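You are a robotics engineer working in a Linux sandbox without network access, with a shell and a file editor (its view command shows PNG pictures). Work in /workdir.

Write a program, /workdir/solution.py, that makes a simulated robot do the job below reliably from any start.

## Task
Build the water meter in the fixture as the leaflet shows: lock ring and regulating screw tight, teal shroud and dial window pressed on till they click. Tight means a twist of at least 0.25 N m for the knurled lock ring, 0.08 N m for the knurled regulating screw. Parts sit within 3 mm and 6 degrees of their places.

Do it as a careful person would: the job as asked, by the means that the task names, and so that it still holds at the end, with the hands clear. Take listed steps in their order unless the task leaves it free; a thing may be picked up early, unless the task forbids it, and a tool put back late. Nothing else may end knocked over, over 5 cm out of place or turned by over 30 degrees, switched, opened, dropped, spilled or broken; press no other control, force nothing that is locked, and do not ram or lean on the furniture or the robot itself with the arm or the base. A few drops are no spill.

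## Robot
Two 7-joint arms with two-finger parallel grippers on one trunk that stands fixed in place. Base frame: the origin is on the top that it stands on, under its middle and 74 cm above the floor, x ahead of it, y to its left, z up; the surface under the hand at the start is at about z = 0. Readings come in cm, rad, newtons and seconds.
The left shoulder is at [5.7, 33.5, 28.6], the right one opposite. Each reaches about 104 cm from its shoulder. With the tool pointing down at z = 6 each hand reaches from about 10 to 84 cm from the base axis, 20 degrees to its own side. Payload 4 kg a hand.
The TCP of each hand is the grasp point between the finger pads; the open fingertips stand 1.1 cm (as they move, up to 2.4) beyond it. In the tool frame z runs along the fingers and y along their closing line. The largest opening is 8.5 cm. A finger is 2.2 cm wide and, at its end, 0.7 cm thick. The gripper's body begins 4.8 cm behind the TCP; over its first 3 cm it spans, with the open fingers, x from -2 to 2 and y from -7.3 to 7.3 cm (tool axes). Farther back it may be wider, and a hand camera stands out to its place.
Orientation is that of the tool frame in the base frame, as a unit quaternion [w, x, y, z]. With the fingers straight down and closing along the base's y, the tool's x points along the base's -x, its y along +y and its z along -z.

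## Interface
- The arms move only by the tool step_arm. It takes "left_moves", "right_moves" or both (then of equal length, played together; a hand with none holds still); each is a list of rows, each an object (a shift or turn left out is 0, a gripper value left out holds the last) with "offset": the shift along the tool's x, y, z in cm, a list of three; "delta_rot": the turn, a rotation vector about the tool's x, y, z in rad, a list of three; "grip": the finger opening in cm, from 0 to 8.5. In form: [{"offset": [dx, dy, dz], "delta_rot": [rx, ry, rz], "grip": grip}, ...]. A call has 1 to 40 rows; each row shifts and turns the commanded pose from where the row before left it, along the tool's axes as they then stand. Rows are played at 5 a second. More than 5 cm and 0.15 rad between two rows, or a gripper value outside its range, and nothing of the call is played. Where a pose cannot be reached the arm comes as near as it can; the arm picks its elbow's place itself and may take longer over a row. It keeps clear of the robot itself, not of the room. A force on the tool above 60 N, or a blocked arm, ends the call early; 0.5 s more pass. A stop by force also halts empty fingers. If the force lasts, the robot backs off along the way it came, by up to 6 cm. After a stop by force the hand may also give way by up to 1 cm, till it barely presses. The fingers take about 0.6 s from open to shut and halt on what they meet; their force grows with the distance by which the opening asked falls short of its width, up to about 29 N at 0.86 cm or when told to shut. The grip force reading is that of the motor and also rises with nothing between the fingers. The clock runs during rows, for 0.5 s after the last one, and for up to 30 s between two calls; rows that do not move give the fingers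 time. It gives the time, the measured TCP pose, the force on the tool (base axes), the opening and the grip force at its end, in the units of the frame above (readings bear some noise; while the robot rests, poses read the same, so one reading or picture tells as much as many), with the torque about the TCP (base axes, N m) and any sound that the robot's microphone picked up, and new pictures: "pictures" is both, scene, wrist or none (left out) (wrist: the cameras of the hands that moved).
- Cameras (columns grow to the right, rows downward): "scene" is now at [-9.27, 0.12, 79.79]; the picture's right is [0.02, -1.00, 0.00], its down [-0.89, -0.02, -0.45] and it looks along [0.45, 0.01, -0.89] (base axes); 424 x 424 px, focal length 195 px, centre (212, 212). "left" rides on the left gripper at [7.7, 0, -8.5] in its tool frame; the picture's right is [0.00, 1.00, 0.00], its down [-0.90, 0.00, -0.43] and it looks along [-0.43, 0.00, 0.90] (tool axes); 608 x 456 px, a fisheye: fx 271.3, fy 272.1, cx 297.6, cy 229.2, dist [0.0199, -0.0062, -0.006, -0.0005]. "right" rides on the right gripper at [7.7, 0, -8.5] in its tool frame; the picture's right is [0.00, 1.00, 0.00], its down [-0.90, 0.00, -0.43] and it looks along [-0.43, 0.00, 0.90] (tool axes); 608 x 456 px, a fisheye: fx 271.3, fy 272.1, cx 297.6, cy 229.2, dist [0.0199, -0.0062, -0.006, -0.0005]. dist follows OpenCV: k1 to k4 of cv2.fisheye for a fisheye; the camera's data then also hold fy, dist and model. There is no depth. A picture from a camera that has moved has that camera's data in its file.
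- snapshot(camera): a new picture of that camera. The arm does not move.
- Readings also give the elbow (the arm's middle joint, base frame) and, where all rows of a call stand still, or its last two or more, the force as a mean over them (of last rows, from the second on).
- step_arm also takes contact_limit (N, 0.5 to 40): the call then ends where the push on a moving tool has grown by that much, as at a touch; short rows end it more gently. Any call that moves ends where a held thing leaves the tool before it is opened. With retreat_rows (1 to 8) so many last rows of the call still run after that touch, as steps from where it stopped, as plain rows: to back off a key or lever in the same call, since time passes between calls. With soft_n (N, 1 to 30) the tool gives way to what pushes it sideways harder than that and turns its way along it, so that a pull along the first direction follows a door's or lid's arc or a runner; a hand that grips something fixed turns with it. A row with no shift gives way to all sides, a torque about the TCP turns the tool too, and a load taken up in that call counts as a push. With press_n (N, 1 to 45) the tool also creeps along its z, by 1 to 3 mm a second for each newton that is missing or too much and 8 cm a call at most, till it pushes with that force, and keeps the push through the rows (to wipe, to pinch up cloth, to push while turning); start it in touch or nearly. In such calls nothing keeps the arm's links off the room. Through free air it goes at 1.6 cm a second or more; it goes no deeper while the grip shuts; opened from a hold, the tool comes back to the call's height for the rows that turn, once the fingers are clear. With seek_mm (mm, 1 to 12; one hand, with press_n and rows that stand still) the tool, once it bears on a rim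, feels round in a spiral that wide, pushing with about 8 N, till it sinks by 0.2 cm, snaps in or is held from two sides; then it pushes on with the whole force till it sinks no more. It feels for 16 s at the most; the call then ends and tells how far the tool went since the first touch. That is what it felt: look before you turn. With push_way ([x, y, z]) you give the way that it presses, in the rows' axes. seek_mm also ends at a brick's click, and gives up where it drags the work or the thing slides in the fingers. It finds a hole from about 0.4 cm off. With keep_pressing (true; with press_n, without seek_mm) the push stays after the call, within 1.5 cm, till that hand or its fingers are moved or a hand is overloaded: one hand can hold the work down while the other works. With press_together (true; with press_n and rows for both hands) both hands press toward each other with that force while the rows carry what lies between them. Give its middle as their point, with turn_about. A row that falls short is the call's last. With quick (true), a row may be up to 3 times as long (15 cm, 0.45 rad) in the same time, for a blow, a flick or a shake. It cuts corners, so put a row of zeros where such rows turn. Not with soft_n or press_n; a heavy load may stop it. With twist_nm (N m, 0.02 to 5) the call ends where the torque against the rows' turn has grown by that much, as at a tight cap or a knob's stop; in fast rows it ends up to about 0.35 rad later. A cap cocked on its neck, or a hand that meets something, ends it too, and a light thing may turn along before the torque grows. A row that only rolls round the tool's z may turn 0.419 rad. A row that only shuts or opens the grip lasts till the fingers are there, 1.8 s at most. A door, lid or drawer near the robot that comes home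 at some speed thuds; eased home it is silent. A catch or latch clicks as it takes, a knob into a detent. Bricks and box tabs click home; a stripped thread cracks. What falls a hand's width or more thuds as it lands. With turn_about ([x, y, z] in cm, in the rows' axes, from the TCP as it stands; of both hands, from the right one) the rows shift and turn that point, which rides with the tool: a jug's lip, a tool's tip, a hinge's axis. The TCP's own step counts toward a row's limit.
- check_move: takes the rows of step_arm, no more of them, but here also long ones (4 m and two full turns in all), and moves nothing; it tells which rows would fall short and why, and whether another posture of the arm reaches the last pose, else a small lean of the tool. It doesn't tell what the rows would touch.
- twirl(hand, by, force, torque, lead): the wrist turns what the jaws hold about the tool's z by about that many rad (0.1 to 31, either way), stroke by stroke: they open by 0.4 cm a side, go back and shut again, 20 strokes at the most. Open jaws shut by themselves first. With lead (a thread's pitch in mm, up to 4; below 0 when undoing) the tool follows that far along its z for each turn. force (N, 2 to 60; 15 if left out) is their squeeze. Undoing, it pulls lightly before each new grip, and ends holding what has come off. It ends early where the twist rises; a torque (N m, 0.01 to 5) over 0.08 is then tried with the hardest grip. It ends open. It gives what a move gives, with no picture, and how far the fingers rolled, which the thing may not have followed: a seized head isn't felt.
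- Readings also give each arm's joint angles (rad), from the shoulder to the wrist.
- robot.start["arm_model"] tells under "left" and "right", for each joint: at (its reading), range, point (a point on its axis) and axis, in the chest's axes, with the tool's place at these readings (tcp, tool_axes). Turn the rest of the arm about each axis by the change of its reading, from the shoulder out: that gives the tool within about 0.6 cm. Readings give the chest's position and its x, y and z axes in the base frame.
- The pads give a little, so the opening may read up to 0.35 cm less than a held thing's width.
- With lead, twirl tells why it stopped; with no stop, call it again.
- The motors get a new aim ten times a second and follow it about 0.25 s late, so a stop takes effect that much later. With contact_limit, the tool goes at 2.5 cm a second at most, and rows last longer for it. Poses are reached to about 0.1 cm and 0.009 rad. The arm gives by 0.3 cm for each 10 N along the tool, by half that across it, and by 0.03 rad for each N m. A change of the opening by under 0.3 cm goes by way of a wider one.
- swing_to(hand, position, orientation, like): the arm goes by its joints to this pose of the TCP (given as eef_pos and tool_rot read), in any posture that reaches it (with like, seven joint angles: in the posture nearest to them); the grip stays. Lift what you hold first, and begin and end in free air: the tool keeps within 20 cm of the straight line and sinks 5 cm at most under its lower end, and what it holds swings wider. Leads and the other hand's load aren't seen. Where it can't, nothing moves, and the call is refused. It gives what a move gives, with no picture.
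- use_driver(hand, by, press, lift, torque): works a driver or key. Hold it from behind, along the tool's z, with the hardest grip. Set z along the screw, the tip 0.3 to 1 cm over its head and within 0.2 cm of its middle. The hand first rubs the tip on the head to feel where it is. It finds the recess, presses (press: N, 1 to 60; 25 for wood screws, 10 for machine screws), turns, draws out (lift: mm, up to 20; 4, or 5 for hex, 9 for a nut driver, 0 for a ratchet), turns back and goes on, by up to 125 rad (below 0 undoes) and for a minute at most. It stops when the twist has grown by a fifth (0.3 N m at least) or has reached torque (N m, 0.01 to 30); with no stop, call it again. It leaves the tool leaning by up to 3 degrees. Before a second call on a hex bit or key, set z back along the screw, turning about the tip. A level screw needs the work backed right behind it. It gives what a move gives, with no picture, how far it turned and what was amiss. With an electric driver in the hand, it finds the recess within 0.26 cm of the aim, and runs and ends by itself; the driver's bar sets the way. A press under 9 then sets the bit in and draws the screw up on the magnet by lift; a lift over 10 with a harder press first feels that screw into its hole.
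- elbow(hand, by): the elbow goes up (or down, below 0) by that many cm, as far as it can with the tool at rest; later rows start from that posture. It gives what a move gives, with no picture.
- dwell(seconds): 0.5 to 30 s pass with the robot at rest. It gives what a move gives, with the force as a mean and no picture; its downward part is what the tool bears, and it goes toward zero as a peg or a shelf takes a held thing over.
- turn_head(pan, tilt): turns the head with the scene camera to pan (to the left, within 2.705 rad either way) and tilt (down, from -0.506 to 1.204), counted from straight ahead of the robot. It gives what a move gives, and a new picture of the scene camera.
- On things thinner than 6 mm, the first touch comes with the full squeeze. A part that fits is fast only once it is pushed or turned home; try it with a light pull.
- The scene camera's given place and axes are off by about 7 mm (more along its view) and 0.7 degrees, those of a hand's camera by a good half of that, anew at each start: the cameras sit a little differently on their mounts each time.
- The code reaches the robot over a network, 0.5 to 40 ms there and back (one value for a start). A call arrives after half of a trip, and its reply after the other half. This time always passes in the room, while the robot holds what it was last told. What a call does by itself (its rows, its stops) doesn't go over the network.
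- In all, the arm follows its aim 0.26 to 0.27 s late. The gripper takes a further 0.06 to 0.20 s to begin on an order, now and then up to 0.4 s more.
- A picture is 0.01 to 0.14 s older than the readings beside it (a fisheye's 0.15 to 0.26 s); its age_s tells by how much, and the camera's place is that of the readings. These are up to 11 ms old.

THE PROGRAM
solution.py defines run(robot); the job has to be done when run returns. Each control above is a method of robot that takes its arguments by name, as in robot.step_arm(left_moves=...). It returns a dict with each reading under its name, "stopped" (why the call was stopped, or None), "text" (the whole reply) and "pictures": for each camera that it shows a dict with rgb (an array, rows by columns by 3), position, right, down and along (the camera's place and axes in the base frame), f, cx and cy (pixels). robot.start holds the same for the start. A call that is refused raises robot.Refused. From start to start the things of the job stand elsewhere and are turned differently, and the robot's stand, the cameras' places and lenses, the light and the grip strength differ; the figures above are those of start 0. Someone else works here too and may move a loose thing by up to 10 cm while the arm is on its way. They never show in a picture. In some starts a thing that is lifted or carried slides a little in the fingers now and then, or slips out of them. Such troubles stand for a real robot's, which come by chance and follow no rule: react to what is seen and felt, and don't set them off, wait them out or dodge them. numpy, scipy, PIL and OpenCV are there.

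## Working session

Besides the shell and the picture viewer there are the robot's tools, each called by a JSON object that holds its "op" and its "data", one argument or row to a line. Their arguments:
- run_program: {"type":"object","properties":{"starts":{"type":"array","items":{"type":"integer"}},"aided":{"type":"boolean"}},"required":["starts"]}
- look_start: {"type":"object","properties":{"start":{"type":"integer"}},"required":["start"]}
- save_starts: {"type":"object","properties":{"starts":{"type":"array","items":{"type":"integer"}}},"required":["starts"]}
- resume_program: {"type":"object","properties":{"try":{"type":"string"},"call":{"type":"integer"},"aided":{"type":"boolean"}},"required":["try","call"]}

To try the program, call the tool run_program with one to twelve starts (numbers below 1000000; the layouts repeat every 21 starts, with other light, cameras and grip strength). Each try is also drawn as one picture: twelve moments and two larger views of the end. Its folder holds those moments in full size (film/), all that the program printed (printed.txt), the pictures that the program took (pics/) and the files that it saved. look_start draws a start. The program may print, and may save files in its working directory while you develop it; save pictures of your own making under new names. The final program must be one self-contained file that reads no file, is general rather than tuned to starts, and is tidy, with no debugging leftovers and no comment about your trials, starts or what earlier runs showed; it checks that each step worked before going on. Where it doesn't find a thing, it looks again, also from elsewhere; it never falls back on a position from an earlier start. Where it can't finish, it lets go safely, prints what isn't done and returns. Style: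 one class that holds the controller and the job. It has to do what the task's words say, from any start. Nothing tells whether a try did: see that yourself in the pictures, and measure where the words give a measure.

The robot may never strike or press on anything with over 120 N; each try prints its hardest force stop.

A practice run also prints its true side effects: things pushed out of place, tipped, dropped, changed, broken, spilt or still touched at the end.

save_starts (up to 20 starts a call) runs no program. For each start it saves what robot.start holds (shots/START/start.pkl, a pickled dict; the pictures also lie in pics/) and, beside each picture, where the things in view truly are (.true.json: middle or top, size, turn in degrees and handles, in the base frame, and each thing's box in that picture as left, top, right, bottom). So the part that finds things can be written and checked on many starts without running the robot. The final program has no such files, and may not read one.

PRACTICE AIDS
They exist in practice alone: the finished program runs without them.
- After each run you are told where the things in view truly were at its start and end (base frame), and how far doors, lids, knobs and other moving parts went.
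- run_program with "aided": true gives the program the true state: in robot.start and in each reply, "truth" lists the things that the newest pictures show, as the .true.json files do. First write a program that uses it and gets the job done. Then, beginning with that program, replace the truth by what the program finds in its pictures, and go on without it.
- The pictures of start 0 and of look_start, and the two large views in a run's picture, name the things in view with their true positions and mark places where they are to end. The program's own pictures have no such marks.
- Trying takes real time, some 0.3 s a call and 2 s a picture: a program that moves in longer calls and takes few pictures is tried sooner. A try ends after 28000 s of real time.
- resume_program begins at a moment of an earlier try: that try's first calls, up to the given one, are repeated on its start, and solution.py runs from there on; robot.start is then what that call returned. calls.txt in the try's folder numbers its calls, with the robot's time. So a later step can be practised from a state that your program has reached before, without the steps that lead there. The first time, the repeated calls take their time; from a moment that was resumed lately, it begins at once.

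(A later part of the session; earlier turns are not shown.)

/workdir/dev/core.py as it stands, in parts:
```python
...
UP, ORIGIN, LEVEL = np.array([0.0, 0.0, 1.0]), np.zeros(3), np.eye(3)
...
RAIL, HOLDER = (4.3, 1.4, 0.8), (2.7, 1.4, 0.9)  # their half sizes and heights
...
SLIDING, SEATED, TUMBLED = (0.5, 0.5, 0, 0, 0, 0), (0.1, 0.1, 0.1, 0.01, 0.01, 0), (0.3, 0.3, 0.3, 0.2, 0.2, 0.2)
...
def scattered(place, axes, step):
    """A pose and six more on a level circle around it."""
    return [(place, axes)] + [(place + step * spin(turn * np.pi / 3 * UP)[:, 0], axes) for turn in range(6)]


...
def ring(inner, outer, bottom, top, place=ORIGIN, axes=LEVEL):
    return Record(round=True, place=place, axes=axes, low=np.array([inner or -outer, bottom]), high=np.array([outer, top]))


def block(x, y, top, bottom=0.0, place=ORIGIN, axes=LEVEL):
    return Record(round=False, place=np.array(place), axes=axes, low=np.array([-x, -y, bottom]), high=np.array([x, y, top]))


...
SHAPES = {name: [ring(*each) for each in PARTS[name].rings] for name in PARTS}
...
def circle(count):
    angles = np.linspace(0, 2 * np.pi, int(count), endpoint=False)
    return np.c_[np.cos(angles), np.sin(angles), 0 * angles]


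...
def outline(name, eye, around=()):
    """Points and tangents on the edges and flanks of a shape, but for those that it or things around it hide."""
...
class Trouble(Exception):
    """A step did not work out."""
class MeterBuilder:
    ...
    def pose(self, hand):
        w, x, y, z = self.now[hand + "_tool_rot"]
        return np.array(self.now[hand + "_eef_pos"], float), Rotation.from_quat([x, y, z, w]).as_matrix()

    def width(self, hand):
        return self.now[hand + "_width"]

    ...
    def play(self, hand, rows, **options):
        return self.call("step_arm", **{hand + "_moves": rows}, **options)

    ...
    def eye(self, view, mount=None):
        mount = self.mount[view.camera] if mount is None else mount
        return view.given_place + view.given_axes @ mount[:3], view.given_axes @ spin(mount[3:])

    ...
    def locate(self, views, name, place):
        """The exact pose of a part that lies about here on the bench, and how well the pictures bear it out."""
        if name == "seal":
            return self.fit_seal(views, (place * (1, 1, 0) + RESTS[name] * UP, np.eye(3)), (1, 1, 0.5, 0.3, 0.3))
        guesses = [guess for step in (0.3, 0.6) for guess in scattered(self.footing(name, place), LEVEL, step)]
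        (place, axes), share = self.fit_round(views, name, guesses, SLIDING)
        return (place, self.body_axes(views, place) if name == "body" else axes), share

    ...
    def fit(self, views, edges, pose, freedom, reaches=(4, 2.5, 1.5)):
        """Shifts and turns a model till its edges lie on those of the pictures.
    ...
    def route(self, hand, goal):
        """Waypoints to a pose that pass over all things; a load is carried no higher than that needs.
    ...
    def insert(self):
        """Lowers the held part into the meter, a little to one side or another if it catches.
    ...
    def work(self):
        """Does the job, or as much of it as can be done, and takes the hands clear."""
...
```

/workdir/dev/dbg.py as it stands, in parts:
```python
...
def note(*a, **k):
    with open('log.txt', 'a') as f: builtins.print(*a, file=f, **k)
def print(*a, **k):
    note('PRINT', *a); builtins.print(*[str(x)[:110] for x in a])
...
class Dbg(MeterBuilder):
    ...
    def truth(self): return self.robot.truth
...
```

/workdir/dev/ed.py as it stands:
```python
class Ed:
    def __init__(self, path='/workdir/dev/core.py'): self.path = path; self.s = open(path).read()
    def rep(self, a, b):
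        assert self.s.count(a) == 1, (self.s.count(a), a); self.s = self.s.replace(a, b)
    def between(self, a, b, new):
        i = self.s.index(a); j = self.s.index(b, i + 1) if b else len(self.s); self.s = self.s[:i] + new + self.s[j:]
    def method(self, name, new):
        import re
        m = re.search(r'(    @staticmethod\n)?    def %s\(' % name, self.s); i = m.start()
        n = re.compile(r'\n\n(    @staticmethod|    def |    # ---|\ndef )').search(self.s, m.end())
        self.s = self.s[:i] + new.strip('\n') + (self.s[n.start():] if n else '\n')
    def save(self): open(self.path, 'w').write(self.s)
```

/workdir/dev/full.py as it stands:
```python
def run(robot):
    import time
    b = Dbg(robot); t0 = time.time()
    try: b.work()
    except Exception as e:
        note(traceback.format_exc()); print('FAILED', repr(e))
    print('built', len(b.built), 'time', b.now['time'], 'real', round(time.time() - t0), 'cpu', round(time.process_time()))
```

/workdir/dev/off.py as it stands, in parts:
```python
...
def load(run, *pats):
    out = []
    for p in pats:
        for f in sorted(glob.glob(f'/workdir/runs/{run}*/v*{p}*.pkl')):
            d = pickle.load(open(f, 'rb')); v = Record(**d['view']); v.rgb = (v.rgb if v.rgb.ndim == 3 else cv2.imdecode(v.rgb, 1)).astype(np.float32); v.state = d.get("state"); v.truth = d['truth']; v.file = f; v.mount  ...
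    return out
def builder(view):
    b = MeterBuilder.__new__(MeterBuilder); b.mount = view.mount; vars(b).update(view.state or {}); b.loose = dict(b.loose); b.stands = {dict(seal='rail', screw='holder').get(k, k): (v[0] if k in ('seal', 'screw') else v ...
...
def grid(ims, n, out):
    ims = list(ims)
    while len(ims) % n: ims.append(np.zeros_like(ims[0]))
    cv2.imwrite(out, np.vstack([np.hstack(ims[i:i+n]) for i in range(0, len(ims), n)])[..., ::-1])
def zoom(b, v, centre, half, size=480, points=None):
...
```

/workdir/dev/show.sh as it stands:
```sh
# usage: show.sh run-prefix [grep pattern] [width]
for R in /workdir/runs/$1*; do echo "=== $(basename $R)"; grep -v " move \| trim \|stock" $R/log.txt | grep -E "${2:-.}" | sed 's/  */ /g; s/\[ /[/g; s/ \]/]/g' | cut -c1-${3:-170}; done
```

```bash
cd /workdir; cat dev/core.py dev/dbg.py dev/full.py > solution.py; python3 -c "import solution"
```

```text
(no output)
```

{"op": "run_program", "data": {
  "starts": [64,65,70,76],
  "aided": true
}}

```text
start 64: the program ran to its end; ended at 1180 s after 631 calls; force stops 0; side effects: none; picture: runs/037_start64/film.png
truly, at the start (base frame, cm): brass meter body middle [19.3, 30.8, 1.8], turned -68.0 degrees; blue strainer ring middle [36.6, 19.6, 0.9], turned -113.0 degrees; black measuring chamber middle [30.0, 26.1, 0.9], turned -101.0 degrees; white impeller middle [35.9, 28.3, 1.4], turned -101.0 degrees; orange chamber cover middle [43.5, 24.0, 0.7], turned -66.0 degrees; red seal ring middle [42.6, 34.4, 1.0], turned -111.0 degrees; brass sealing plate middle [25.2, -11.9, 0.7], turned -68.0 degrees; steel shield ring middle [16.4, -20.5, 0.5], turned -81.0 degrees; dial register middle [37.2, -4.1, 1.6], turned -116.0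 degrees; knurled lock ring middle [30.3, -32.3, 1.1], turned -57.0 degrees; teal shroud middle [25.1, -21.0, 1.4], turned -81.0 degrees; white dial window middle [43.1, -16.6, 0.7], turned -90.0 degrees; knurled regulating screw middle [42.0, -24.0, 1.8], turned -90.0 degrees; leaflet middle [58.5, -3.3, 13.3], turned -93.0 degrees
truly, at the end (base frame, cm): brass meter body middle [27.5, 5.0, 2.8], turned -90.0 degrees; dial register middle [27.5, 5.0, 6.8], turned -88.0 degrees; knurled lock ring middle [27.5, 5.0, 5.0], turned -56.0 degrees; teal shroud middle [27.5, 5.0, 7.5], turned -61.0 degrees; white dial window middle [27.5, 5.0, 9.2], turned -138.0 degrees; knurled regulating screw middle [27.5, 11.1, 4.6], turned 100.0 degrees
The meter is built.
built 13 time 1180.0 real 1104 cpu 134

start 65: the program ran to its end; ended at 1281 s after 728 calls; force stops 0; side effects: none; picture: runs/037_start65/film.png
truly, at the start (base frame, cm): brass meter body middle [19.3, 25.0, 1.8], turned -103.0 degrees; blue strainer ring middle [28.3, 14.7, 0.9], turned -87.0 degrees; black measuring chamber middle [29.7, 22.1, 0.9], turned -94.0 degrees; white impeller middle [28.8, 30.9, 1.4], turned -69.0 degrees; orange chamber cover middle [35.1, 10.7, 0.7], turned -76.0 degrees; red seal ring middle [38.8, 28.9, 0.8], turned -90.0 degrees; brass sealing plate middle [12.7, -11.6, 0.7], turned -115.0 degrees; steel shield ring middle [19.6, -21.7, 0.5], turned -82.0 degrees; dial register middle [34.1, -6.6, 1.6], turned -126.0 degrees; knurled lock ring middle [8.1, -20.9, 1.1], turned -97.0 degrees; teal shroud middle [25.2, -29.1, 1.4], turned -94.0 degrees; white dial window middle [28.4, -16.1, 0.7], turned -63.0 degrees; knurled regulating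 screw middle [37.0, -29.0, 1.8], turned -90.0 degrees; leaflet middle [52.0, 2.9, 13.3], turned -90.0 degrees
truly, at the end (base frame, cm): brass meter body middle [22.5, 0.1, 2.8], turned -90.0 degrees; dial register middle [22.5, 0.2, 6.8], turned -92.0 degrees; knurled lock ring middle [22.5, 0.1, 5.0], turned 127.0 degrees; teal shroud middle [22.5, 0.1, 7.5], turned -83.0 degrees; white dial window middle [22.5, 0.1, 9.2], turned -35.0 degrees; knurled regulating screw middle [22.5, 6.2, 4.6], turned 86.0 degrees
Trying again: the screw does not go in.
The meter is built.
built 13 time 1281.3 real 1232 cpu 139

start 70: the program ran to its end; ended at 1309 s after 732 calls; force stops 0; side effects: none; picture: runs/037_start70/film.png
truly, at the start (base frame, cm): brass meter body middle [19.8, 25.4, 1.8], turned -102.0 degrees; blue strainer ring middle [40.9, 13.3, 0.9], turned -68.0 degrees; black measuring chamber middle [31.9, 26.8, 0.9], turned -54.0 degrees; white impeller middle [30.9, 36.3, 1.4], turned -120.0 degrees; orange chamber cover middle [40.8, 24.5, 0.7], turned -62.0 degrees; red seal ring middle [40.6, 39.1, 0.6], turned -71.0 degrees; brass sealing plate middle [17.3, -6.5, 0.7], turned -76.0 degrees; steel shield ring middle [24.7, -20.9, 0.5], turned -71.0 degrees; dial register middle [41.7, -4.1, 1.6], turned -57.0 degrees; knurled lock ring middle [14.6, -19.4, 1.1], turned -66.0 degrees; teal shroud middle [34.9, -17.3, 1.4], turned -117.0 degrees; white dial window middle [47.6, -15.7, 0.7], turned -111.0 degrees; knurled regulating screw middle [42.0, -24.0, 1.8], turned -90.0 degrees; leaflet middle [59.9, 12.4, 13.3], turned -96.0 degrees
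truly, at the end (base frame, cm): brass meter body middle [27.5, 5.0, 2.8], turned -90.0 degrees; dial register middle [27.5, 5.1, 6.8], turned -88.0 degrees; knurled lock ring middle [27.5, 5.0, 5.0], turned -73.0 degrees; teal shroud middle [27.5, 5.0, 7.5], turned -87.0 degrees; white dial window middle [27.5, 5.0, 9.2], turned -39.0 degrees; knurled regulating screw middle [27.5, 11.1, 4.6], turned 102.0 degrees
Trying again: the left hand did not get where it should (stopped in row 11 (left hand): the held thing left th
The meter is built.
built 13 time 1308.9 real 1209 cpu 149

start 76: the program ran to its end; ended at 1259 s after 672 calls; force stops 0; side effects: none; picture: runs/037_start76/film.png
truly, at the start (base frame, cm): brass meter body middle [27.1, -21.0, 1.8], turned -38.0 degrees; blue strainer ring middle [35.7, -8.8, 0.9], turned -21.0 degrees; black measuring chamber middle [25.0, 0.9, 0.9], turned -2.0 degrees; white impeller middle [23.4, -8.7, 1.4], turned 21.0 degrees; orange chamber cover middle [41.6, 3.6, 0.7], turned -16.0 degrees; red seal ring middle [17.3, 4.4, 0.6], turned 6.0 degrees; brass sealing plate middle [58.1, -17.4, 0.7], turned 4.0 degrees; steel shield ring middle [75.8, -9.1, 0.5], turned 1.0 degrees; dial register middle [66.4, -1.9, 1.6], turned 9.0 degrees; knurled lock ring middle [76.4, -21.2, 1.1], turned -15.0 degrees; teal shroud middle [66.3, -10.6, 1.4], turned 10.0 degrees; white dial window middle [58.6, 4.5, 0.7], turned -10.0 degrees; knurled regulating screw middle [79.0, 7.0, 1.8], turned 0.0 degrees; leaflet middle [53.5, 21.6, 13.3], turned 0.0 degrees
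truly, at the end (base frame, cm): brass meter body middle [49.9, -7.6, 2.8], turned 0.0 degrees; dial register middle [49.8, -7.6, 6.8], turned 0.0 degrees; knurled lock ring middle [49.9, -7.6, 5.0], turned -19.0 degrees; teal shroud middle [49.9, -7.6, 7.5], turned 20.0 degrees; white dial window middle [49.9, -7.6, 9.2], turned -10.0 degrees; knurled regulating screw middle [43.8, -7.6, 4.6], turned -154.0 degrees; leaflet middle [53.5, 21.6, 13.3], turned 0.0 degrees
The meter is built.
built 13 time 1259.3 real 1161 cpu 135
```

```bash
cd /workdir; sh dev/show.sh 037 "PRINT|BADFIT|lowered screw|hunch|salvage|put down|dial|boss |TRUTH|pressed" 150 | head -190
```

```text
=== 037_start64
[106 #67] boss ends [0.32, 0.72]
[134 #71] boss ends [0.67, 0.33]
[200 #108] boss [-0.02 0.01 1.] 0.48
TRUTH body [0.08 0.11] [1.0, 4.6] 0 -90.0
TRUTH strainer [-0.02 0.11] [1.5, 3.3] 0 -136.0
TRUTH chamber [-0.02 0.01] [1.5, 3.3] 0 -142.0
TRUTH impeller [0.08 0.01] [1.8, 4.6] 0 -140.0
TRUTH cover [0.18 0.01] [3.0, 4.5] 0 -107.0
TRUTH seal [0.08 0.01] [3.4, 3.7] 0 -121.0
TRUTH plate [-0.02 0.11] [3.7, 5.0] 0 -58.0
TRUTH shield [-0.02 0.01] [4.0, 5.0] 0 -70.0
TRUTH lock [-0.02 0.11] [4.0, 6.1] 0 -55.0
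[720 #420] dial 2.257
TRUTH register [-0.02 0.11] [5.2, 8.4] 0 -89.0
[771 #447] pressed shroud 0.004 ['snap']
TRUTH shroud [-0.02 0.01] [6.1, 8.9] 0 -61.0
[838 #489] pressed window -0.022 ['snap']
TRUTH window [-0.02 0.01] [8.5, 9.8] 0 -138.0
[860 #505] boss [-0.08 0. 1.] 0.64
[885 #526] lowered screw [0.07 -0.02 0.06] [0.2, 0.0, 0.5] 1.71
TRUTH screw [-0.02 6.11] [3.7, 5.4] 0 100.0
PRINT The meter is built.
PRINT built 13 time 1180.0 real 1104 cpu 134
=== 037_start65
[107 #68] boss ends [0.66, 0.32]
[134 #72] boss ends [0.38, 0.62]
[203 #113] boss [-0.04 0.05 1.] 0.495
TRUTH body [-0.04 -0.02] [1.0, 4.6] 0 -90.0
TRUTH strainer [-0.04 -0.02] [1.5, 3.3] 0 -106.0
TRUTH chamber [-0.04 -0.02] [1.5, 3.3] 0 -124.0
TRUTH impeller [-0.14 -0.02] [1.8, 4.6] 0 -72.0
TRUTH cover [-0.04 -0.02] [3.0, 4.5] 0 -111.0
TRUTH seal [-0.04 -0.02] [3.4, 3.7] 0 170.0
TRUTH plate [0.06 -0.02] [3.7, 5.0] 0 -106.0
TRUTH shield [-0.04 -0.02] [4.0, 5.0] 0 -72.0
TRUTH lock [-0.04 0.08] [4.0, 6.1] 0 128.0
[725 #426] dial -2.151
TRUTH register [-0.04 -0.02] [5.2, 8.4] 0 -91.0
[780 #460] pressed shroud 0.004 ['snap']
TRUTH shroud [-0.04 0.08] [6.1, 8.9] 0 -83.0
[847 #506] pressed window -0.012 ['snap']
TRUTH window [-0.04 0.08] [8.5, 9.8] 0 -35.0
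[868 #522] boss [-0.06 0.02 1.] 0.539
[894 #544] lowered screw [0.04 -0.04 0.21] [0.9, 0.6, 0.8] 1.69
[900 #551] lowered screw [0.05 -0.07 0.22] [3.0, 0.2, 0.5] 1.69
[908 #559] lowered screw [0.05 -0.02 0.21] [0.7, -0.4, 0.2] 1.69
[913 #564] lowered screw [0.06 0. 0.24] [0.7, -0.1, 0.8] 1.69
[921 #572] lowered screw [0.05 0.02 0.24] [1.2, -1.0, -0.5] 1.69
[927 #578] lowered screw [0.18 -0.06 0.22] [0.8, 0.2, 0.4] 1.69
[935 #586] lowered screw [-0.1 0.08 0.24] [1.4, 0.3, 1.1] 1.69
PRINT Trying again: the screw does not go in.
[942 #591] put down screw [33.66 -0.86 0.] [0.04 0.12 0.21] 0.156 [0. 0. -1.]
[956 #603] upright hunch screw 0.864 [33.76 -0.67 0.]
[1001 #635] lowered screw [0.06 -0.03 0.03] [-0.9, -1.5, 0.8] 1.67
TRUTH screw [-0.04 6.18] [3.7, 5.4] 0 86.0
PRINT The meter is built.
PRINT built 13 time 1281.3 real 1232 cpu 139
=== 037_start70
[105 #67] boss ends [0.36, 0.66]
[134 #71] boss ends [0.3, 0.6]
[202 #112] boss [0.05 0. 1.] 0.547
TRUTH body [0. 0.1] [1.0, 4.6] 0 -90.0
TRUTH strainer [0. 0.1] [1.5, 3.3] 0 -91.0
TRUTH chamber [0.1 0.1] [1.5, 3.3] 0 -96.0
TRUTH impeller [0. 0.2] [1.8, 4.6] 0 170.0
TRUTH cover [0. 0.1] [3.0, 4.5] 0 -109.0
TRUTH seal [-0.1 0.1] [3.4, 3.7] 0 -81.0
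TRUTH plate [-0.1 0.2] [3.7, 5.0] 0 -55.0
PRINT Trying again: the left hand did not get where it should (stopped in row 11 (left hand): the held thing left the tool; the commanded pose is now 
[530 #350] upright hunch shield 0 None
[530 #350] hunch shield 1.024 [26.95 3.96 5.65]
[563 #364] salvage shield 0.851 right [26.9 4. 7.4] [0.01 -0. -1.] 4.08 337
[579 #376] put down shield [35.62 -7.87 0.] [0.05 -0.16 0.14] 0.121 [-0.03 -0.13 -0.99]
TRUTH shield [-0.1 0.3] [4.0, 5.0] 0 -9.0
TRUTH lock [0. 0.1] [4.0, 6.1] 0 -72.0
[842 #507] dial 1.645
TRUTH register [0. 0.1] [5.2, 8.4] 0 -89.0
[896 #535] pressed shroud 0.014 ['snap']
TRUTH shroud [0. 0.1] [6.1, 8.9] 0 -86.0
[957 #578] pressed window 0.008 ['snap']
TRUTH window [0. 0.1] [8.5, 9.8] 0 -39.0
[978 #594] boss [-0.02 0.04 1.] 0.577
[1004 #615] lowered screw [0.03 -0.09 0.22] [-0.4, -0.9, 0.1] 1.66
[1010 #621] lowered screw [0.04 -0.11 0.06] [0.5, -1.8, 1.0] 1.66
TRUTH screw [0. 6.1] [3.7, 5.4] 0 102.0
PRINT The meter is built.
PRINT built 13 time 1308.9 real 1209 cpu 149
=== 037_start76
[95 #65] boss ends [0.7, 0.42]
[129 #70] boss ends [0.78, 0.34]
[216 #109] boss [-0.02 0.1 1.] 0.594
TRUTH body [0. 0.02] [1.0, 4.6] 0 0.0
TRUTH strainer [0. 0.12] [1.5, 3.3] 0 -43.0
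TRUTH chamber [-0.1 0.02] [1.5, 3.3] 0 -33.0
TRUTH impeller [-0.1 0.02] [1.8, 4.6] 0 1.0
TRUTH cover [0. 0.02] [3.0, 4.5] 0 -36.0
TRUTH seal [0. 0.02] [3.4, 3.7] 0 27.0
TRUTH plate [-0.1 0.02] [3.7, 5.0] 0 15.0
[526 #333] put down shield [67.12 -20.4 0.] [0.01 0.06 0.06] 0.123 [0.12 0.07 -0.99]
TRUTH shield [0. -0.08] [4.0, 5.0] 0 10.0
TRUTH lock [-0.1 0.02] [4.0, 6.1] 0 -18.0
[745 #433] dial -2.292
TRUTH register [-0.2 -0.08] [5.2, 8.4] 0 0.0
[798 #464] pressed shroud 0.024 ['snap']
TRUTH shroud [-0.1 0.02] [6.1, 8.9] 0 20.0
[856 #503] pressed window -0.012 ['snap']
TRUTH window [-0.1 0.02] [8.5, 9.8] 0 -9.0
[890 #520] boss [-0.03 -0.05 1.] 0.571
[914 #537] put down screw [67.12 3.6 0.] [-0.03 -0.04 0.03] 0.055 [0.25 -0.07 -0.97]
[941 #559] lowered screw [-0.01 -0.01 0.08] [0.5, 0.0, 0.0] 1.69
TRUTH screw [-6.2 -0.08] [3.7, 5.4] 0 -154.0
PRINT The meter is built.
PRINT built 13 time 1259.3 real 1161 cpu 135
```

```bash
cd /workdir; sed -n '/CHECKPOINT screw/,/twirl screw 2/p' runs/037_start65/log.txt | grep -v " trim " | sed 's/  */ /g; s/\[ /[/g; s/ \]/]/g' | cut -c1-190 | grep -v "move.*None$" | head -70; for r in 64 70 76; do grep -E "held screw|hold screw|spot screw|gripped screw" runs/037_start$r/log.txt| sed 's/  */ /g'; done
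```

```text
CHECKPOINT screw 514
[868 #522] boss [-0.06 0.02 1.] 0.539
[873 #526] spot screw [np.float32(0.88), np.float32(0.88)] [36.99 -28.99 0.9] 0.6 0.3
[881 #533] gripped screw 1.69 1.7 37.9 [0.01 -0.04 -0.01]
[882 #535] held screw 0.81 [0.04 -0.11 0.]
[888 #539] hold screw 0.156 0.773 0.81 1.69
[894 #544] move right [22.36 6.24 6.86] miss [0.03 -0.04 0.66] [-0.04 -0.21 0.02] F [0.9, 0.6, 0.8] stopped in row 5 (right hand): the force on the tool changed by as muc
[894 #544] lowered screw [0.04 -0.04 0.21] [0.9, 0.6, 0.8] 1.69
[896 #547] hold screw 0.152 0.75 0.81 1.69
[900 #551] move right [22.36 6.17 6.86] miss [0.06 0.01 0.67] [-0.19 0.5 0.] F [3.0, 0.2, 0.5] stopped in row 5 (right hand): the force on the tool changed by as muc
[900 #551] lowered screw [0.05 -0.07 0.22] [3.0, 0.2, 0.5] 1.69
[903 #554] hold screw 0.157 0.773 0.81 1.69
[908 #559] move right [22.36 6.31 6.86] miss [0.06 -0.08 0.66] [-0.04 0.36 -0.24] F [0.7, -0.4, 0.2] stopped in row 5 (right hand): the force on the tool changed by as muc
[908 #559] lowered screw [0.05 -0.02 0.21] [0.7, -0.4, 0.2] 1.69
[910 #562] hold screw 0.154 0.698 0.81 1.69
[913 #564] move right [22.44 6.24 6.86] miss [-0.03 -0. 0.69] [0.1 -0.07 0.02] F [0.7, -0.1, 0.8] stopped in row 7 (right hand): the force on the tool changed by as muc
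[913 #564] lowered screw [0.06 0. 0.24] [0.7, -0.1, 0.8] 1.69
[916 #567] hold screw 0.155 0.674 0.81 1.69
[921 #572] move right [22.28 6.24 6.86] miss [0.12 0.01 0.69] [0.24 -0.21 0.02] F [1.2, -1.0, -0.5] stopped in row 7 (right hand): the force on the tool changed by as muc
[921 #572] lowered screw [0.05 0.02 0.24] [1.2, -1.0, -0.5] 1.69
[923 #575] hold screw 0.132 0.744 0.81 1.69
[927 #578] move right [22.46 6.15 6.86] miss [0.07 0.03 0.67] [0.09 -0.35 0.34] F [0.8, 0.2, 0.4] stopped in row 8 (right hand): the force on the tool changed by as muc
[927 #578] lowered screw [0.18 -0.06 0.22] [0.8, 0.2, 0.4] 1.69
[930 #581] hold screw 0.162 0.75 0.81 1.69
[935 #586] move right [22.26 6.34 6.86] miss [0.02 -0.01 0.69] [-0.34 0.63 -0.02] F [1.4, 0.3, 1.1] stopped in row 6 (right hand): the force on the tool changed by as muc
[935 #586] lowered screw [-0.1 0.08 0.24] [1.4, 0.3, 1.1] 1.69
PRINT Trying again: the screw does not go in.
[942 #591] move right [33.6 -0.83 2.86] miss [0.04 0.12 0.51] [0.27 0.02 -0.03] F [1.0, 0.5, -0.4] stopped in row 10 (right hand): the force on the tool changed by as mu
[942 #591] put down screw [33.66 -0.86 0.] [0.04 0.12 0.21] 0.156 [0. 0. -1.]
[956 #603] upright hunch screw 0.864 [33.76 -0.67 0.]
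[974 #615] fit screw [33.65 -0.68 0.] off seat [11.23 -6.92 -3.7] tilt 0.0 share 0.895 look 1.498 colour 0.869 gap 0.05 merit 72.2
 truth True err [0.05 0.02 -0.05] tilt 0 yaw -61.0 
[982 #619] spot screw [np.float32(0.72), np.float32(0.72)] [33.65 -0.67 0.] 0.7 0.3
[990 #624] gripped screw 1.67 1.7 38.1 [0. 0.02 0.]
[991 #626] held screw 0.676 [0.02 -0.13 0.]
[995 #630] hold screw 0.025 0.676 0.676 1.67
[1001 #635] move right [22.4 6.41 6.87] miss [0.05 -0.03 0.48] [0.04 -0.33 -0.26] F [-0.9, -1.5, 0.8] stopped in row 8 (right hand): the force on the tool changed by as muc
[1001 #635] lowered screw [0.06 -0.03 0.03] [-0.9, -1.5, 0.8] 1.67
[1012 #640] twirl screw 0 [0.06 -0.05 -0.27] going
[1022 #642] twirl screw 1 [0.03 -0.01 -0.31] going
[1034 #647] twirl screw 2 [0.07 -0.03 -0.31] going
[864 #509] spot screw [np.float32(0.91), np.float32(0.91)] [ 41.96 -24.06 0.9 ] 0.633 0.3
[875 #518] gripped screw 1.71 1.7 26.0 [-0.02 -0.04 -0.05]
[876 #520] held screw 0.756 [ 0.03 -0.05 0. ]
[882 #524] hold screw 0.027 0.707 0.756 1.71
[983 #598] spot screw [np.float32(0.83), np.float32(0.83)] [ 41.93 -24.07 0.9 ] 0.65 0.3
[994 #607] gripped screw 1.66 1.7 43.3 [-0.02 0.04 -0.03]
[995 #609] held screw 0.743 [0.02 0.03 0. ]
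[1001 #613] hold screw 0.032 0.743 0.743 1.66
[1006 #618] hold screw -0.024 0.706 0.743 1.66
[897 #524] spot screw [np.float32(0.96), np.float32(0.96)] [78.99 6.97 0.9 ] 0.579 0.3
[906 #530] gripped screw 1.69 1.7 21.4 [0.02 0.02 0.08]
[907 #532] held screw 0.805 [-0.01 0.01 0. ]
[922 #545] spot screw [np.float32(0.65), np.float32(0.65)] [67.12 3.6 0. ] 0.883 0.3
[930 #550] gripped screw 1.69 1.7 22.0 [-0.01 0.08 0. ]
[931 #552] held screw 0.919 [0.02 0.03 0. ]
[937 #556] hold screw -0.017 0.833 0.919 1.69
```

```bash
cd /workdir/dev; cat > /tmp/v.py <<'EOF'
import sys; sys.path.insert(0,'/workdir/dev')
from off import *
ims=[]
for v in load('037_start65','screw_pick','screw_check_hold')[:12]:
    b=builder(v)
    if b.hold: p,ax=v.tool[0]+v.tool[1]@b.hold.place, v.tool[1]@b.hold.axes
    else: p,ax=b.loose['screw']
    pts=outline('screw',(b.eye(v)[0]-p)@ax)[0]@ax.T+p
    if b.hold: pts=np.vstack([pts,b.boss+4.3*UP+0.48*circle(16)])
    ims.append(zoom(b,v,p+0.3*UP,55,400,pts))
grid(ims,4,'/workdir/pics/s65.png')
EOF
python3 /tmp/v.py
```

```text
(no output)
```

View /workdir/pics/s65.png

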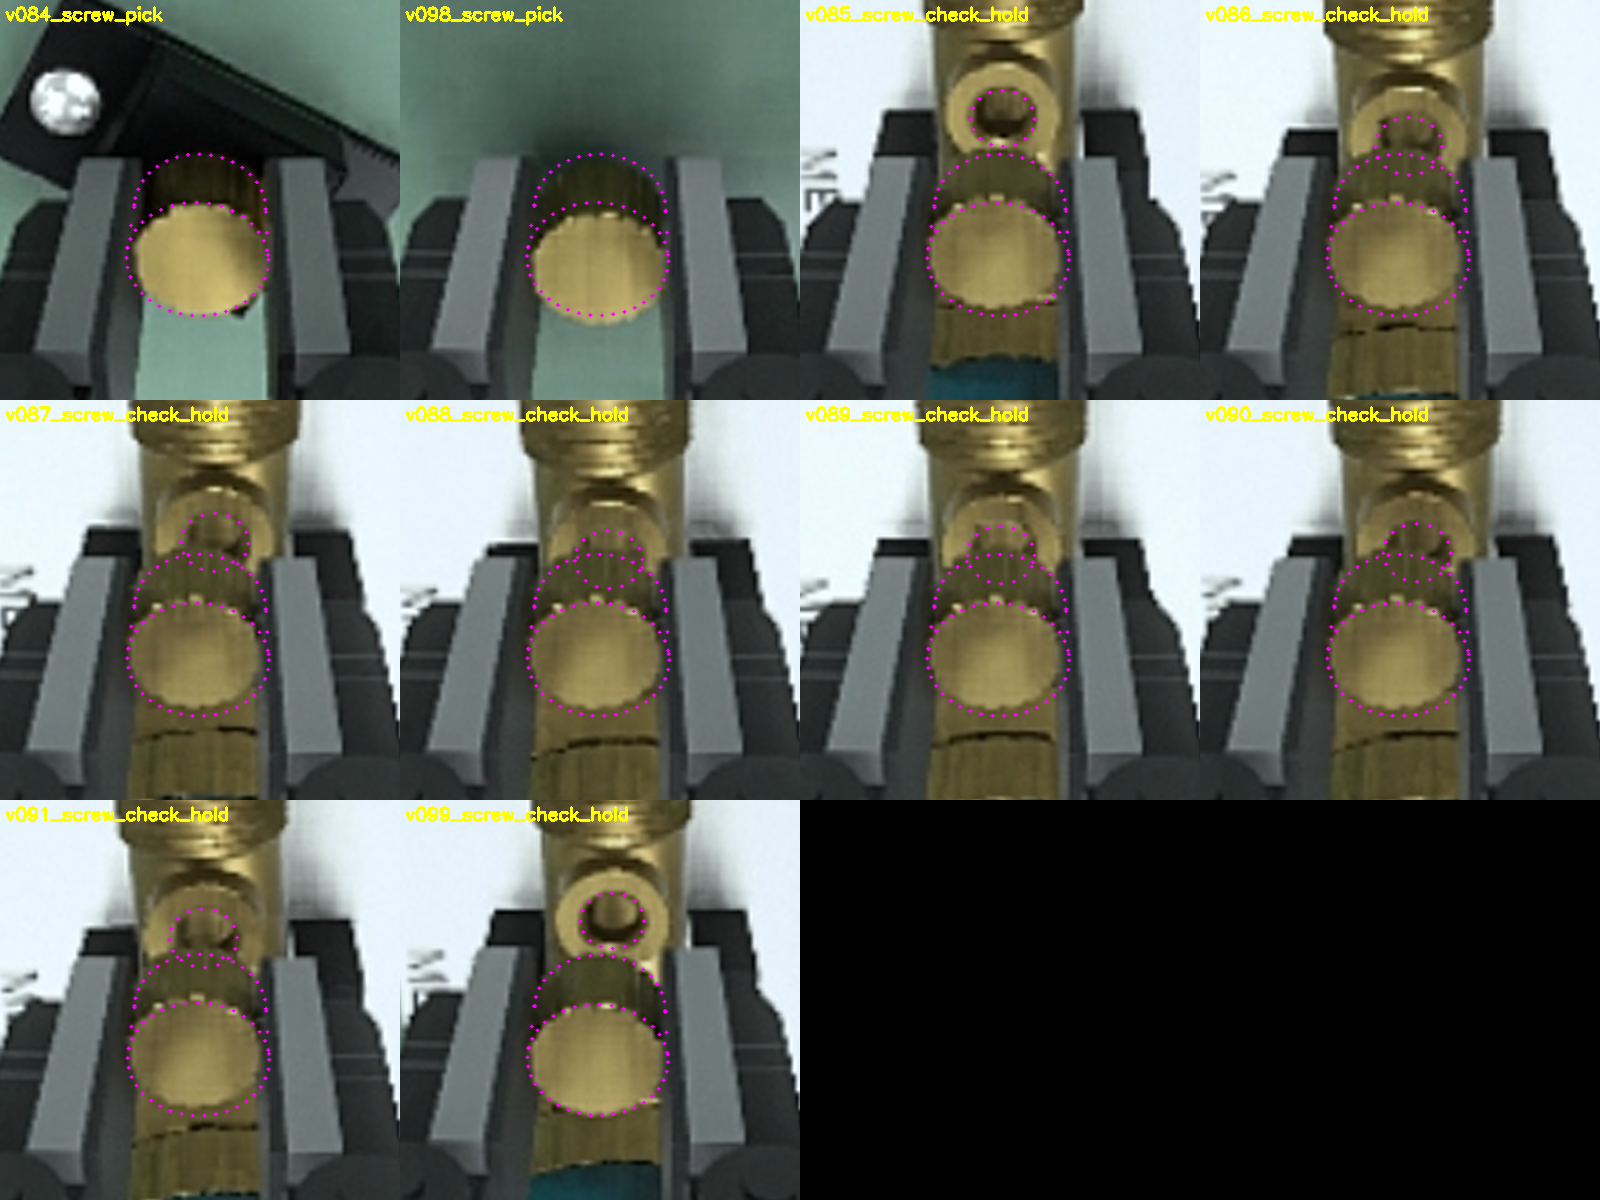

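```bash
cd /workdir/dev; grep -h "] hold " ../runs/03[1-7]_*/log.txt | awk '{print $4,$5}' | python3 -c "
import sys,collections,numpy as np
d=collections.defaultdict(list)
for l in sys.stdin:
    n,v=l.split(); d[n].append(float(v))
for n,v in d.items():
    v=np.array(v); print(n,len(v),'sd small %.3f'%v[abs(v)<.2].std(),'big',np.sort(v[abs(v)>.1]).round(2))
"
cat > /tmp/v.py <<'EOF'
import sys; sys.path.insert(0,'/workdir/dev')
from off import *
import core
SHAPES['head']=[ring(0,0.85,1.55,1.63)]
SHAPES['head2']=[ring(0,0.82,1.6,1.66)]
def top(r,z): return lambda eye:(r*circle(48)+z*UP,np.cross(UP,circle(48)))
for R in sorted(glob.glob('/workdir/runs/03[57]_*')):
    run=R.split('/')[-1]; P=load(run,'screw_pick'); H=load(run,'screw_check_hold')
    if not P or not H: continue
    h=H[0]; v=[p for p in P if p.file<h.file][-1]; b=builder(v); bh=builder(h); out=[]
    p0=b.loose['screw'][0]; z=(v.tool[1].T@(p0-v.tool[0]))[2]
    for edges in (lambda eye:outline('screw',eye),top(.82,1.66)):
        (p,_),s=max((b.fit([v],edges,g,SLIDING) for g in scattered(p0,LEVEL,.15)),key=lambda e:e[1]); a=v.tool[1].T@(p-v.tool[0])
        q0=h.tool[0]+h.tool[1]@a
        (q,_),s2=max((bh.fit([h],edges,g,SLIDING) for g in scattered(q0,LEVEL,.15)),key=lambda e:e[1]); c=h.tool[1].T@(q-h.tool[0])
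        out.append('pick %s %.2f hover %s %.2f'%(a[:2].round(2),s,c[:2].round(2),s2))
    print(run[-2:],'spot',(v.tool[1].T@(p0-v.tool[0]))[:2].round(2),' | '.join(out))
EOF
OMP_NUM_THREADS=1 python3 /tmp/v.py; grep -h "lowered screw" ../runs/035*/log.txt | sed 's/  */ /g' | cut -c1-70
```

```text
body 30 sd small 0.034 big []
strainer 26 sd small 0.035 big [0.14]
chamber 25 sd small 0.025 big []
impeller 22 sd small 0.057 big [0.15 0.15 0.15 0.87 1.13]
cover 17 sd small 0.043 big [-0.12]
seal 23 sd small 0.017 big []
plate 18 sd small 0.043 big [0.14]
shield 16 sd small 0.020 big []
lock 18 sd small 0.024 big []
register 17 sd small 0.018 big [0.36]
shroud 15 sd small 0.046 big [-0.19]
window 15 sd small 0.015 big []
screw 23 sd small 0.071 big [0.13 0.15 0.15 0.16 0.16 0.16 0.16 0.2 ]
22 spot [0.03 0.04] pick [0.   0.05] 0.76 hover [0.03 0.02] 0.80 | pick [0.02 0.02] 0.94 hover [0.05 0.05] 0.87
45 spot [-0.01 -0.03] pick [-0.02  0.07] 0.62 hover [ 0.04 -0.04] 0.82 | pick [0.01 0.01] 0.89 hover [ 0.06 -0.02] 0.83
46 spot [0.03 0.01] pick [ 0.05 -0.07] 0.79 hover [ 0.06 -0.03] 0.77 | pick [0.08 0.02] 0.86 hover [ 0.09 -0.02] 0.83
49 spot [-0.02  0.08] pick [-0.08  0.04] 0.72 hover [0.06 0.07] 0.54 | pick [0.09 0.03] 0.85 hover [0.09 0.04] 0.73
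50 spot [-0.01 -0.02] pick [-0.01  0.07] 0.72 hover [ 0.02 -0.05] 0.74 | pick [-0.01  0.03] 0.97 hover [0.01 0.04] 0.71
53 spot [-0.02 -0.08] pick [-0.06  0.07] 0.60 hover [-0.05 -0.02] 0.70 | pick [-0.06  0.05] 0.88 hover [-0.05  0.04] 1.00
56 spot [ 0.04 -0.02] pick [0.01 0.03] 0.83 hover [-0.03 -0.01] 0.75 | pick [-0.07 -0.01] 0.86 hover [-0.06  0.05] 0.86
57 spot [ 0.03 -0.01] pick [-0.03 -0.04] 0.74 hover [-0.02  0.01] 0.82 | pick [-0.02  0.  ] 0.96 hover [0.01 0.04] 0.90
58 spot [-0.07  0.  ] pick [-0.11  0.07] 0.83 hover [-0.12 -0.03] 0.72 | pick [-0.16  0.03] 0.97 hover [-0.14  0.04] 0.86
64 spot [ 0.04 -0.01] pick [0.02 0.05] 0.76 hover [0.04 0.05] 0.74 | pick [0.02 0.02] 0.97 hover [0.06 0.02] 0.88
65 spot [ 0.01 -0.05] pick [-0.    0.06] 0.81 hover [0.1  0.08] 0.80 | pick [0.02 0.04] 0.93 hover [0.13 0.06] 0.84
70 spot [-0.02  0.04] pick [0.   0.04] 0.69 hover [ 0.03 -0.02] 0.79 | pick [0.01 0.01] 1.00 hover [0.04 0.01] 0.85
76 spot [0.07 0.02] pick [ 0.05 -0.01] 0.92 hover [ 0.04 -0.05] 0.83 | pick [-0.01 -0.03] 0.91 hover [0.03 0.03] 0.75
[808 #528] lowered screw [ 0.07 -0.02 0.09] [-0.3, -0.4, 0.5] 1.68
[777 #481] lowered screw [ 0.06 -0.06 0.09] [0.2, 0.3, 0.7] 1.66
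[835 #546] lowered screw [0.03 0.02 0.05] [0.1, -0.8, 0.3] 1.69
[846 #569] lowered screw [-0.03 -0.09 -0.12] [-0.6, -0.4, 0.8] 1.69
[912 #594] lowered screw [ 0.06 -0.1 0.06] [1.1, -0.5, 0.2] 1.71
[868 #567] lowered screw [ 0.06 -0.07 0.05] [2.4, -1.5, -0.1] 1.67
[898 #593] lowered screw [-0.01 0.03 0.03] [-0.9, 0.3, -0.5] 1.7
[864 #573] lowered screw [0.06 0.02 0.06] [2.4, -0.1, 1.0] 1.68
[933 #640] lowered screw [-0.03 0.05 0.05] [0.9, 0.1, 0.0] 1.67
```

```bash
cd /workdir/dev; cat > /tmp/e5.py <<'EOF'
import sys; sys.path.insert(0, '/workdir/dev')
from ed import Ed
e = Ed()
e.rep('if slide > 0.2:', 'if slide > 0.08:')
e.rep('''SHAPES.update(cup=list(SHAPES["body"]), boss=[ring(0.48, 0.85, 2.8, 3.3)], rail=[block(*RAIL)], holder=[block(*HOLDER)],
''', '''SHAPES.update(cup=list(SHAPES["body"]), boss=[ring(0.48, 0.85, 2.8, 3.3)], head=[ring(0, 0.82, 1.62, 1.66)],
              rail=[block(*RAIL)], holder=[block(*HOLDER)],
''')
e.rep('''        fits = [self.fit(views, lambda eye: outline("cup" if name == "body" else name, eye), pose, freedom) for pose in poses]
        return max(fits, key=lambda each: each[1])
''', '''        plainest = {"body": "cup", "screw": "head"}.get(name, name)
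        return max((self.fit(views, lambda eye: outline(plainest, eye), pose, freedom) for pose in poses), key=lambda each: each[1])
''')
e.save()
EOF
python3 /tmp/e5.py; cat > x4.py <<'EOF'
class Drop(Dbg):
    def travel(self, hand, goal):
        import sys
        if sys._getframe(1).f_code.co_name == 'insert':
            name = self.hold.name; n = self.tries[name] = self.tries.get(name, 0) + 1
            if n == 1 and self.rng.random() < (1.0 if name in ('screw', 'impeller') else 0.5):
                rows = self.rows(self.aim[hand], self.route(hand, goal), 4.4); m = len(rows); rows += [{} for _ in range(6)]
                k = int(m * self.rng.uniform(0.1, 1.15)); k = min(k, m); rows[k]['grip'] = min(self.width(hand) + 1.5, 8.5)
                self.play(hand, rows[:k + 5][:40]); self.aim[hand] = self.pose(hand)
                note('TOSSED', name, k, m); self.hold.width = -9
                raise Trouble(f'tossed {name} {k}/{m}')
        return super().travel(hand, goal)
def run(robot):
    import time
    b = Drop(robot); t0 = time.time(); b.tries = {}
    b.rng = np.random.default_rng(int(abs(robot.start['left_eef_pos'][0] * 1000) + robot.start['pictures']['scene']['rgb'].sum()))
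    try: b.work()
    except Exception as e:
        note(traceback.format_exc()); print('FAILED', repr(e))
    print('built', len(b.built), 'time', b.now['time'], 'real', round(time.time() - t0), 'cpu', round(time.process_time()))
EOF
cd ..; cat > /tmp/v.py <<'EOF'
import sys; sys.path.insert(0,'/workdir/dev')
from off import *
for R in sorted(glob.glob('/workdir/runs/037_*')):
    run=R.split('/')[-1]
    for v in load(run,'screw_approach'):
        b=builder(v); t=v.truth['screw']; p,s=b.locate([v],'screw',np.array(t['centre'])+(.2,-.2,0)); print(run,p[0]-t['centre'],s)
    vs=load(run,'_survey'); b=builder(vs[-1]); t=np.array(vs[-1].truth['screw']['centre']); p,s=b.locate(vs,'screw',t+(.2,-.2,0)); print('  survey',p[0]-t,s)
EOF
python3 /tmp/v.py; sed -i 's/^def print(\*a, \*\*k):/def print(*a, **k):/' dev/dbg.py; cat dev/core.py dev/dbg.py dev/x4.py > solution.py; python3 -c "import solution"
```

```text
037_start64 [-0.017 -0.031 -0.9  ] 1.0
  survey [ 0.018 -0.058 -0.9  ] 1.0
037_start65 [ 0.028  0.016 -0.9  ] 1.0
037_start65 [ 0.045  0.017 -0.9  ] 1.0
  survey [ 0.075  0.051 -0.9  ] 1.0
037_start70 [-0.045 -0.041 -0.9  ] 1.0
  survey [ 0.027  0.114 -0.9  ] 0.8819444444444444
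037_start76 [ 0.012 -0.046 -0.9  ] 1.0
037_start76 [ 0.014  0.008 -0.9  ] 1.0
  survey [ 0.006  0.003 -0.9  ] 0.9340277777777778
```

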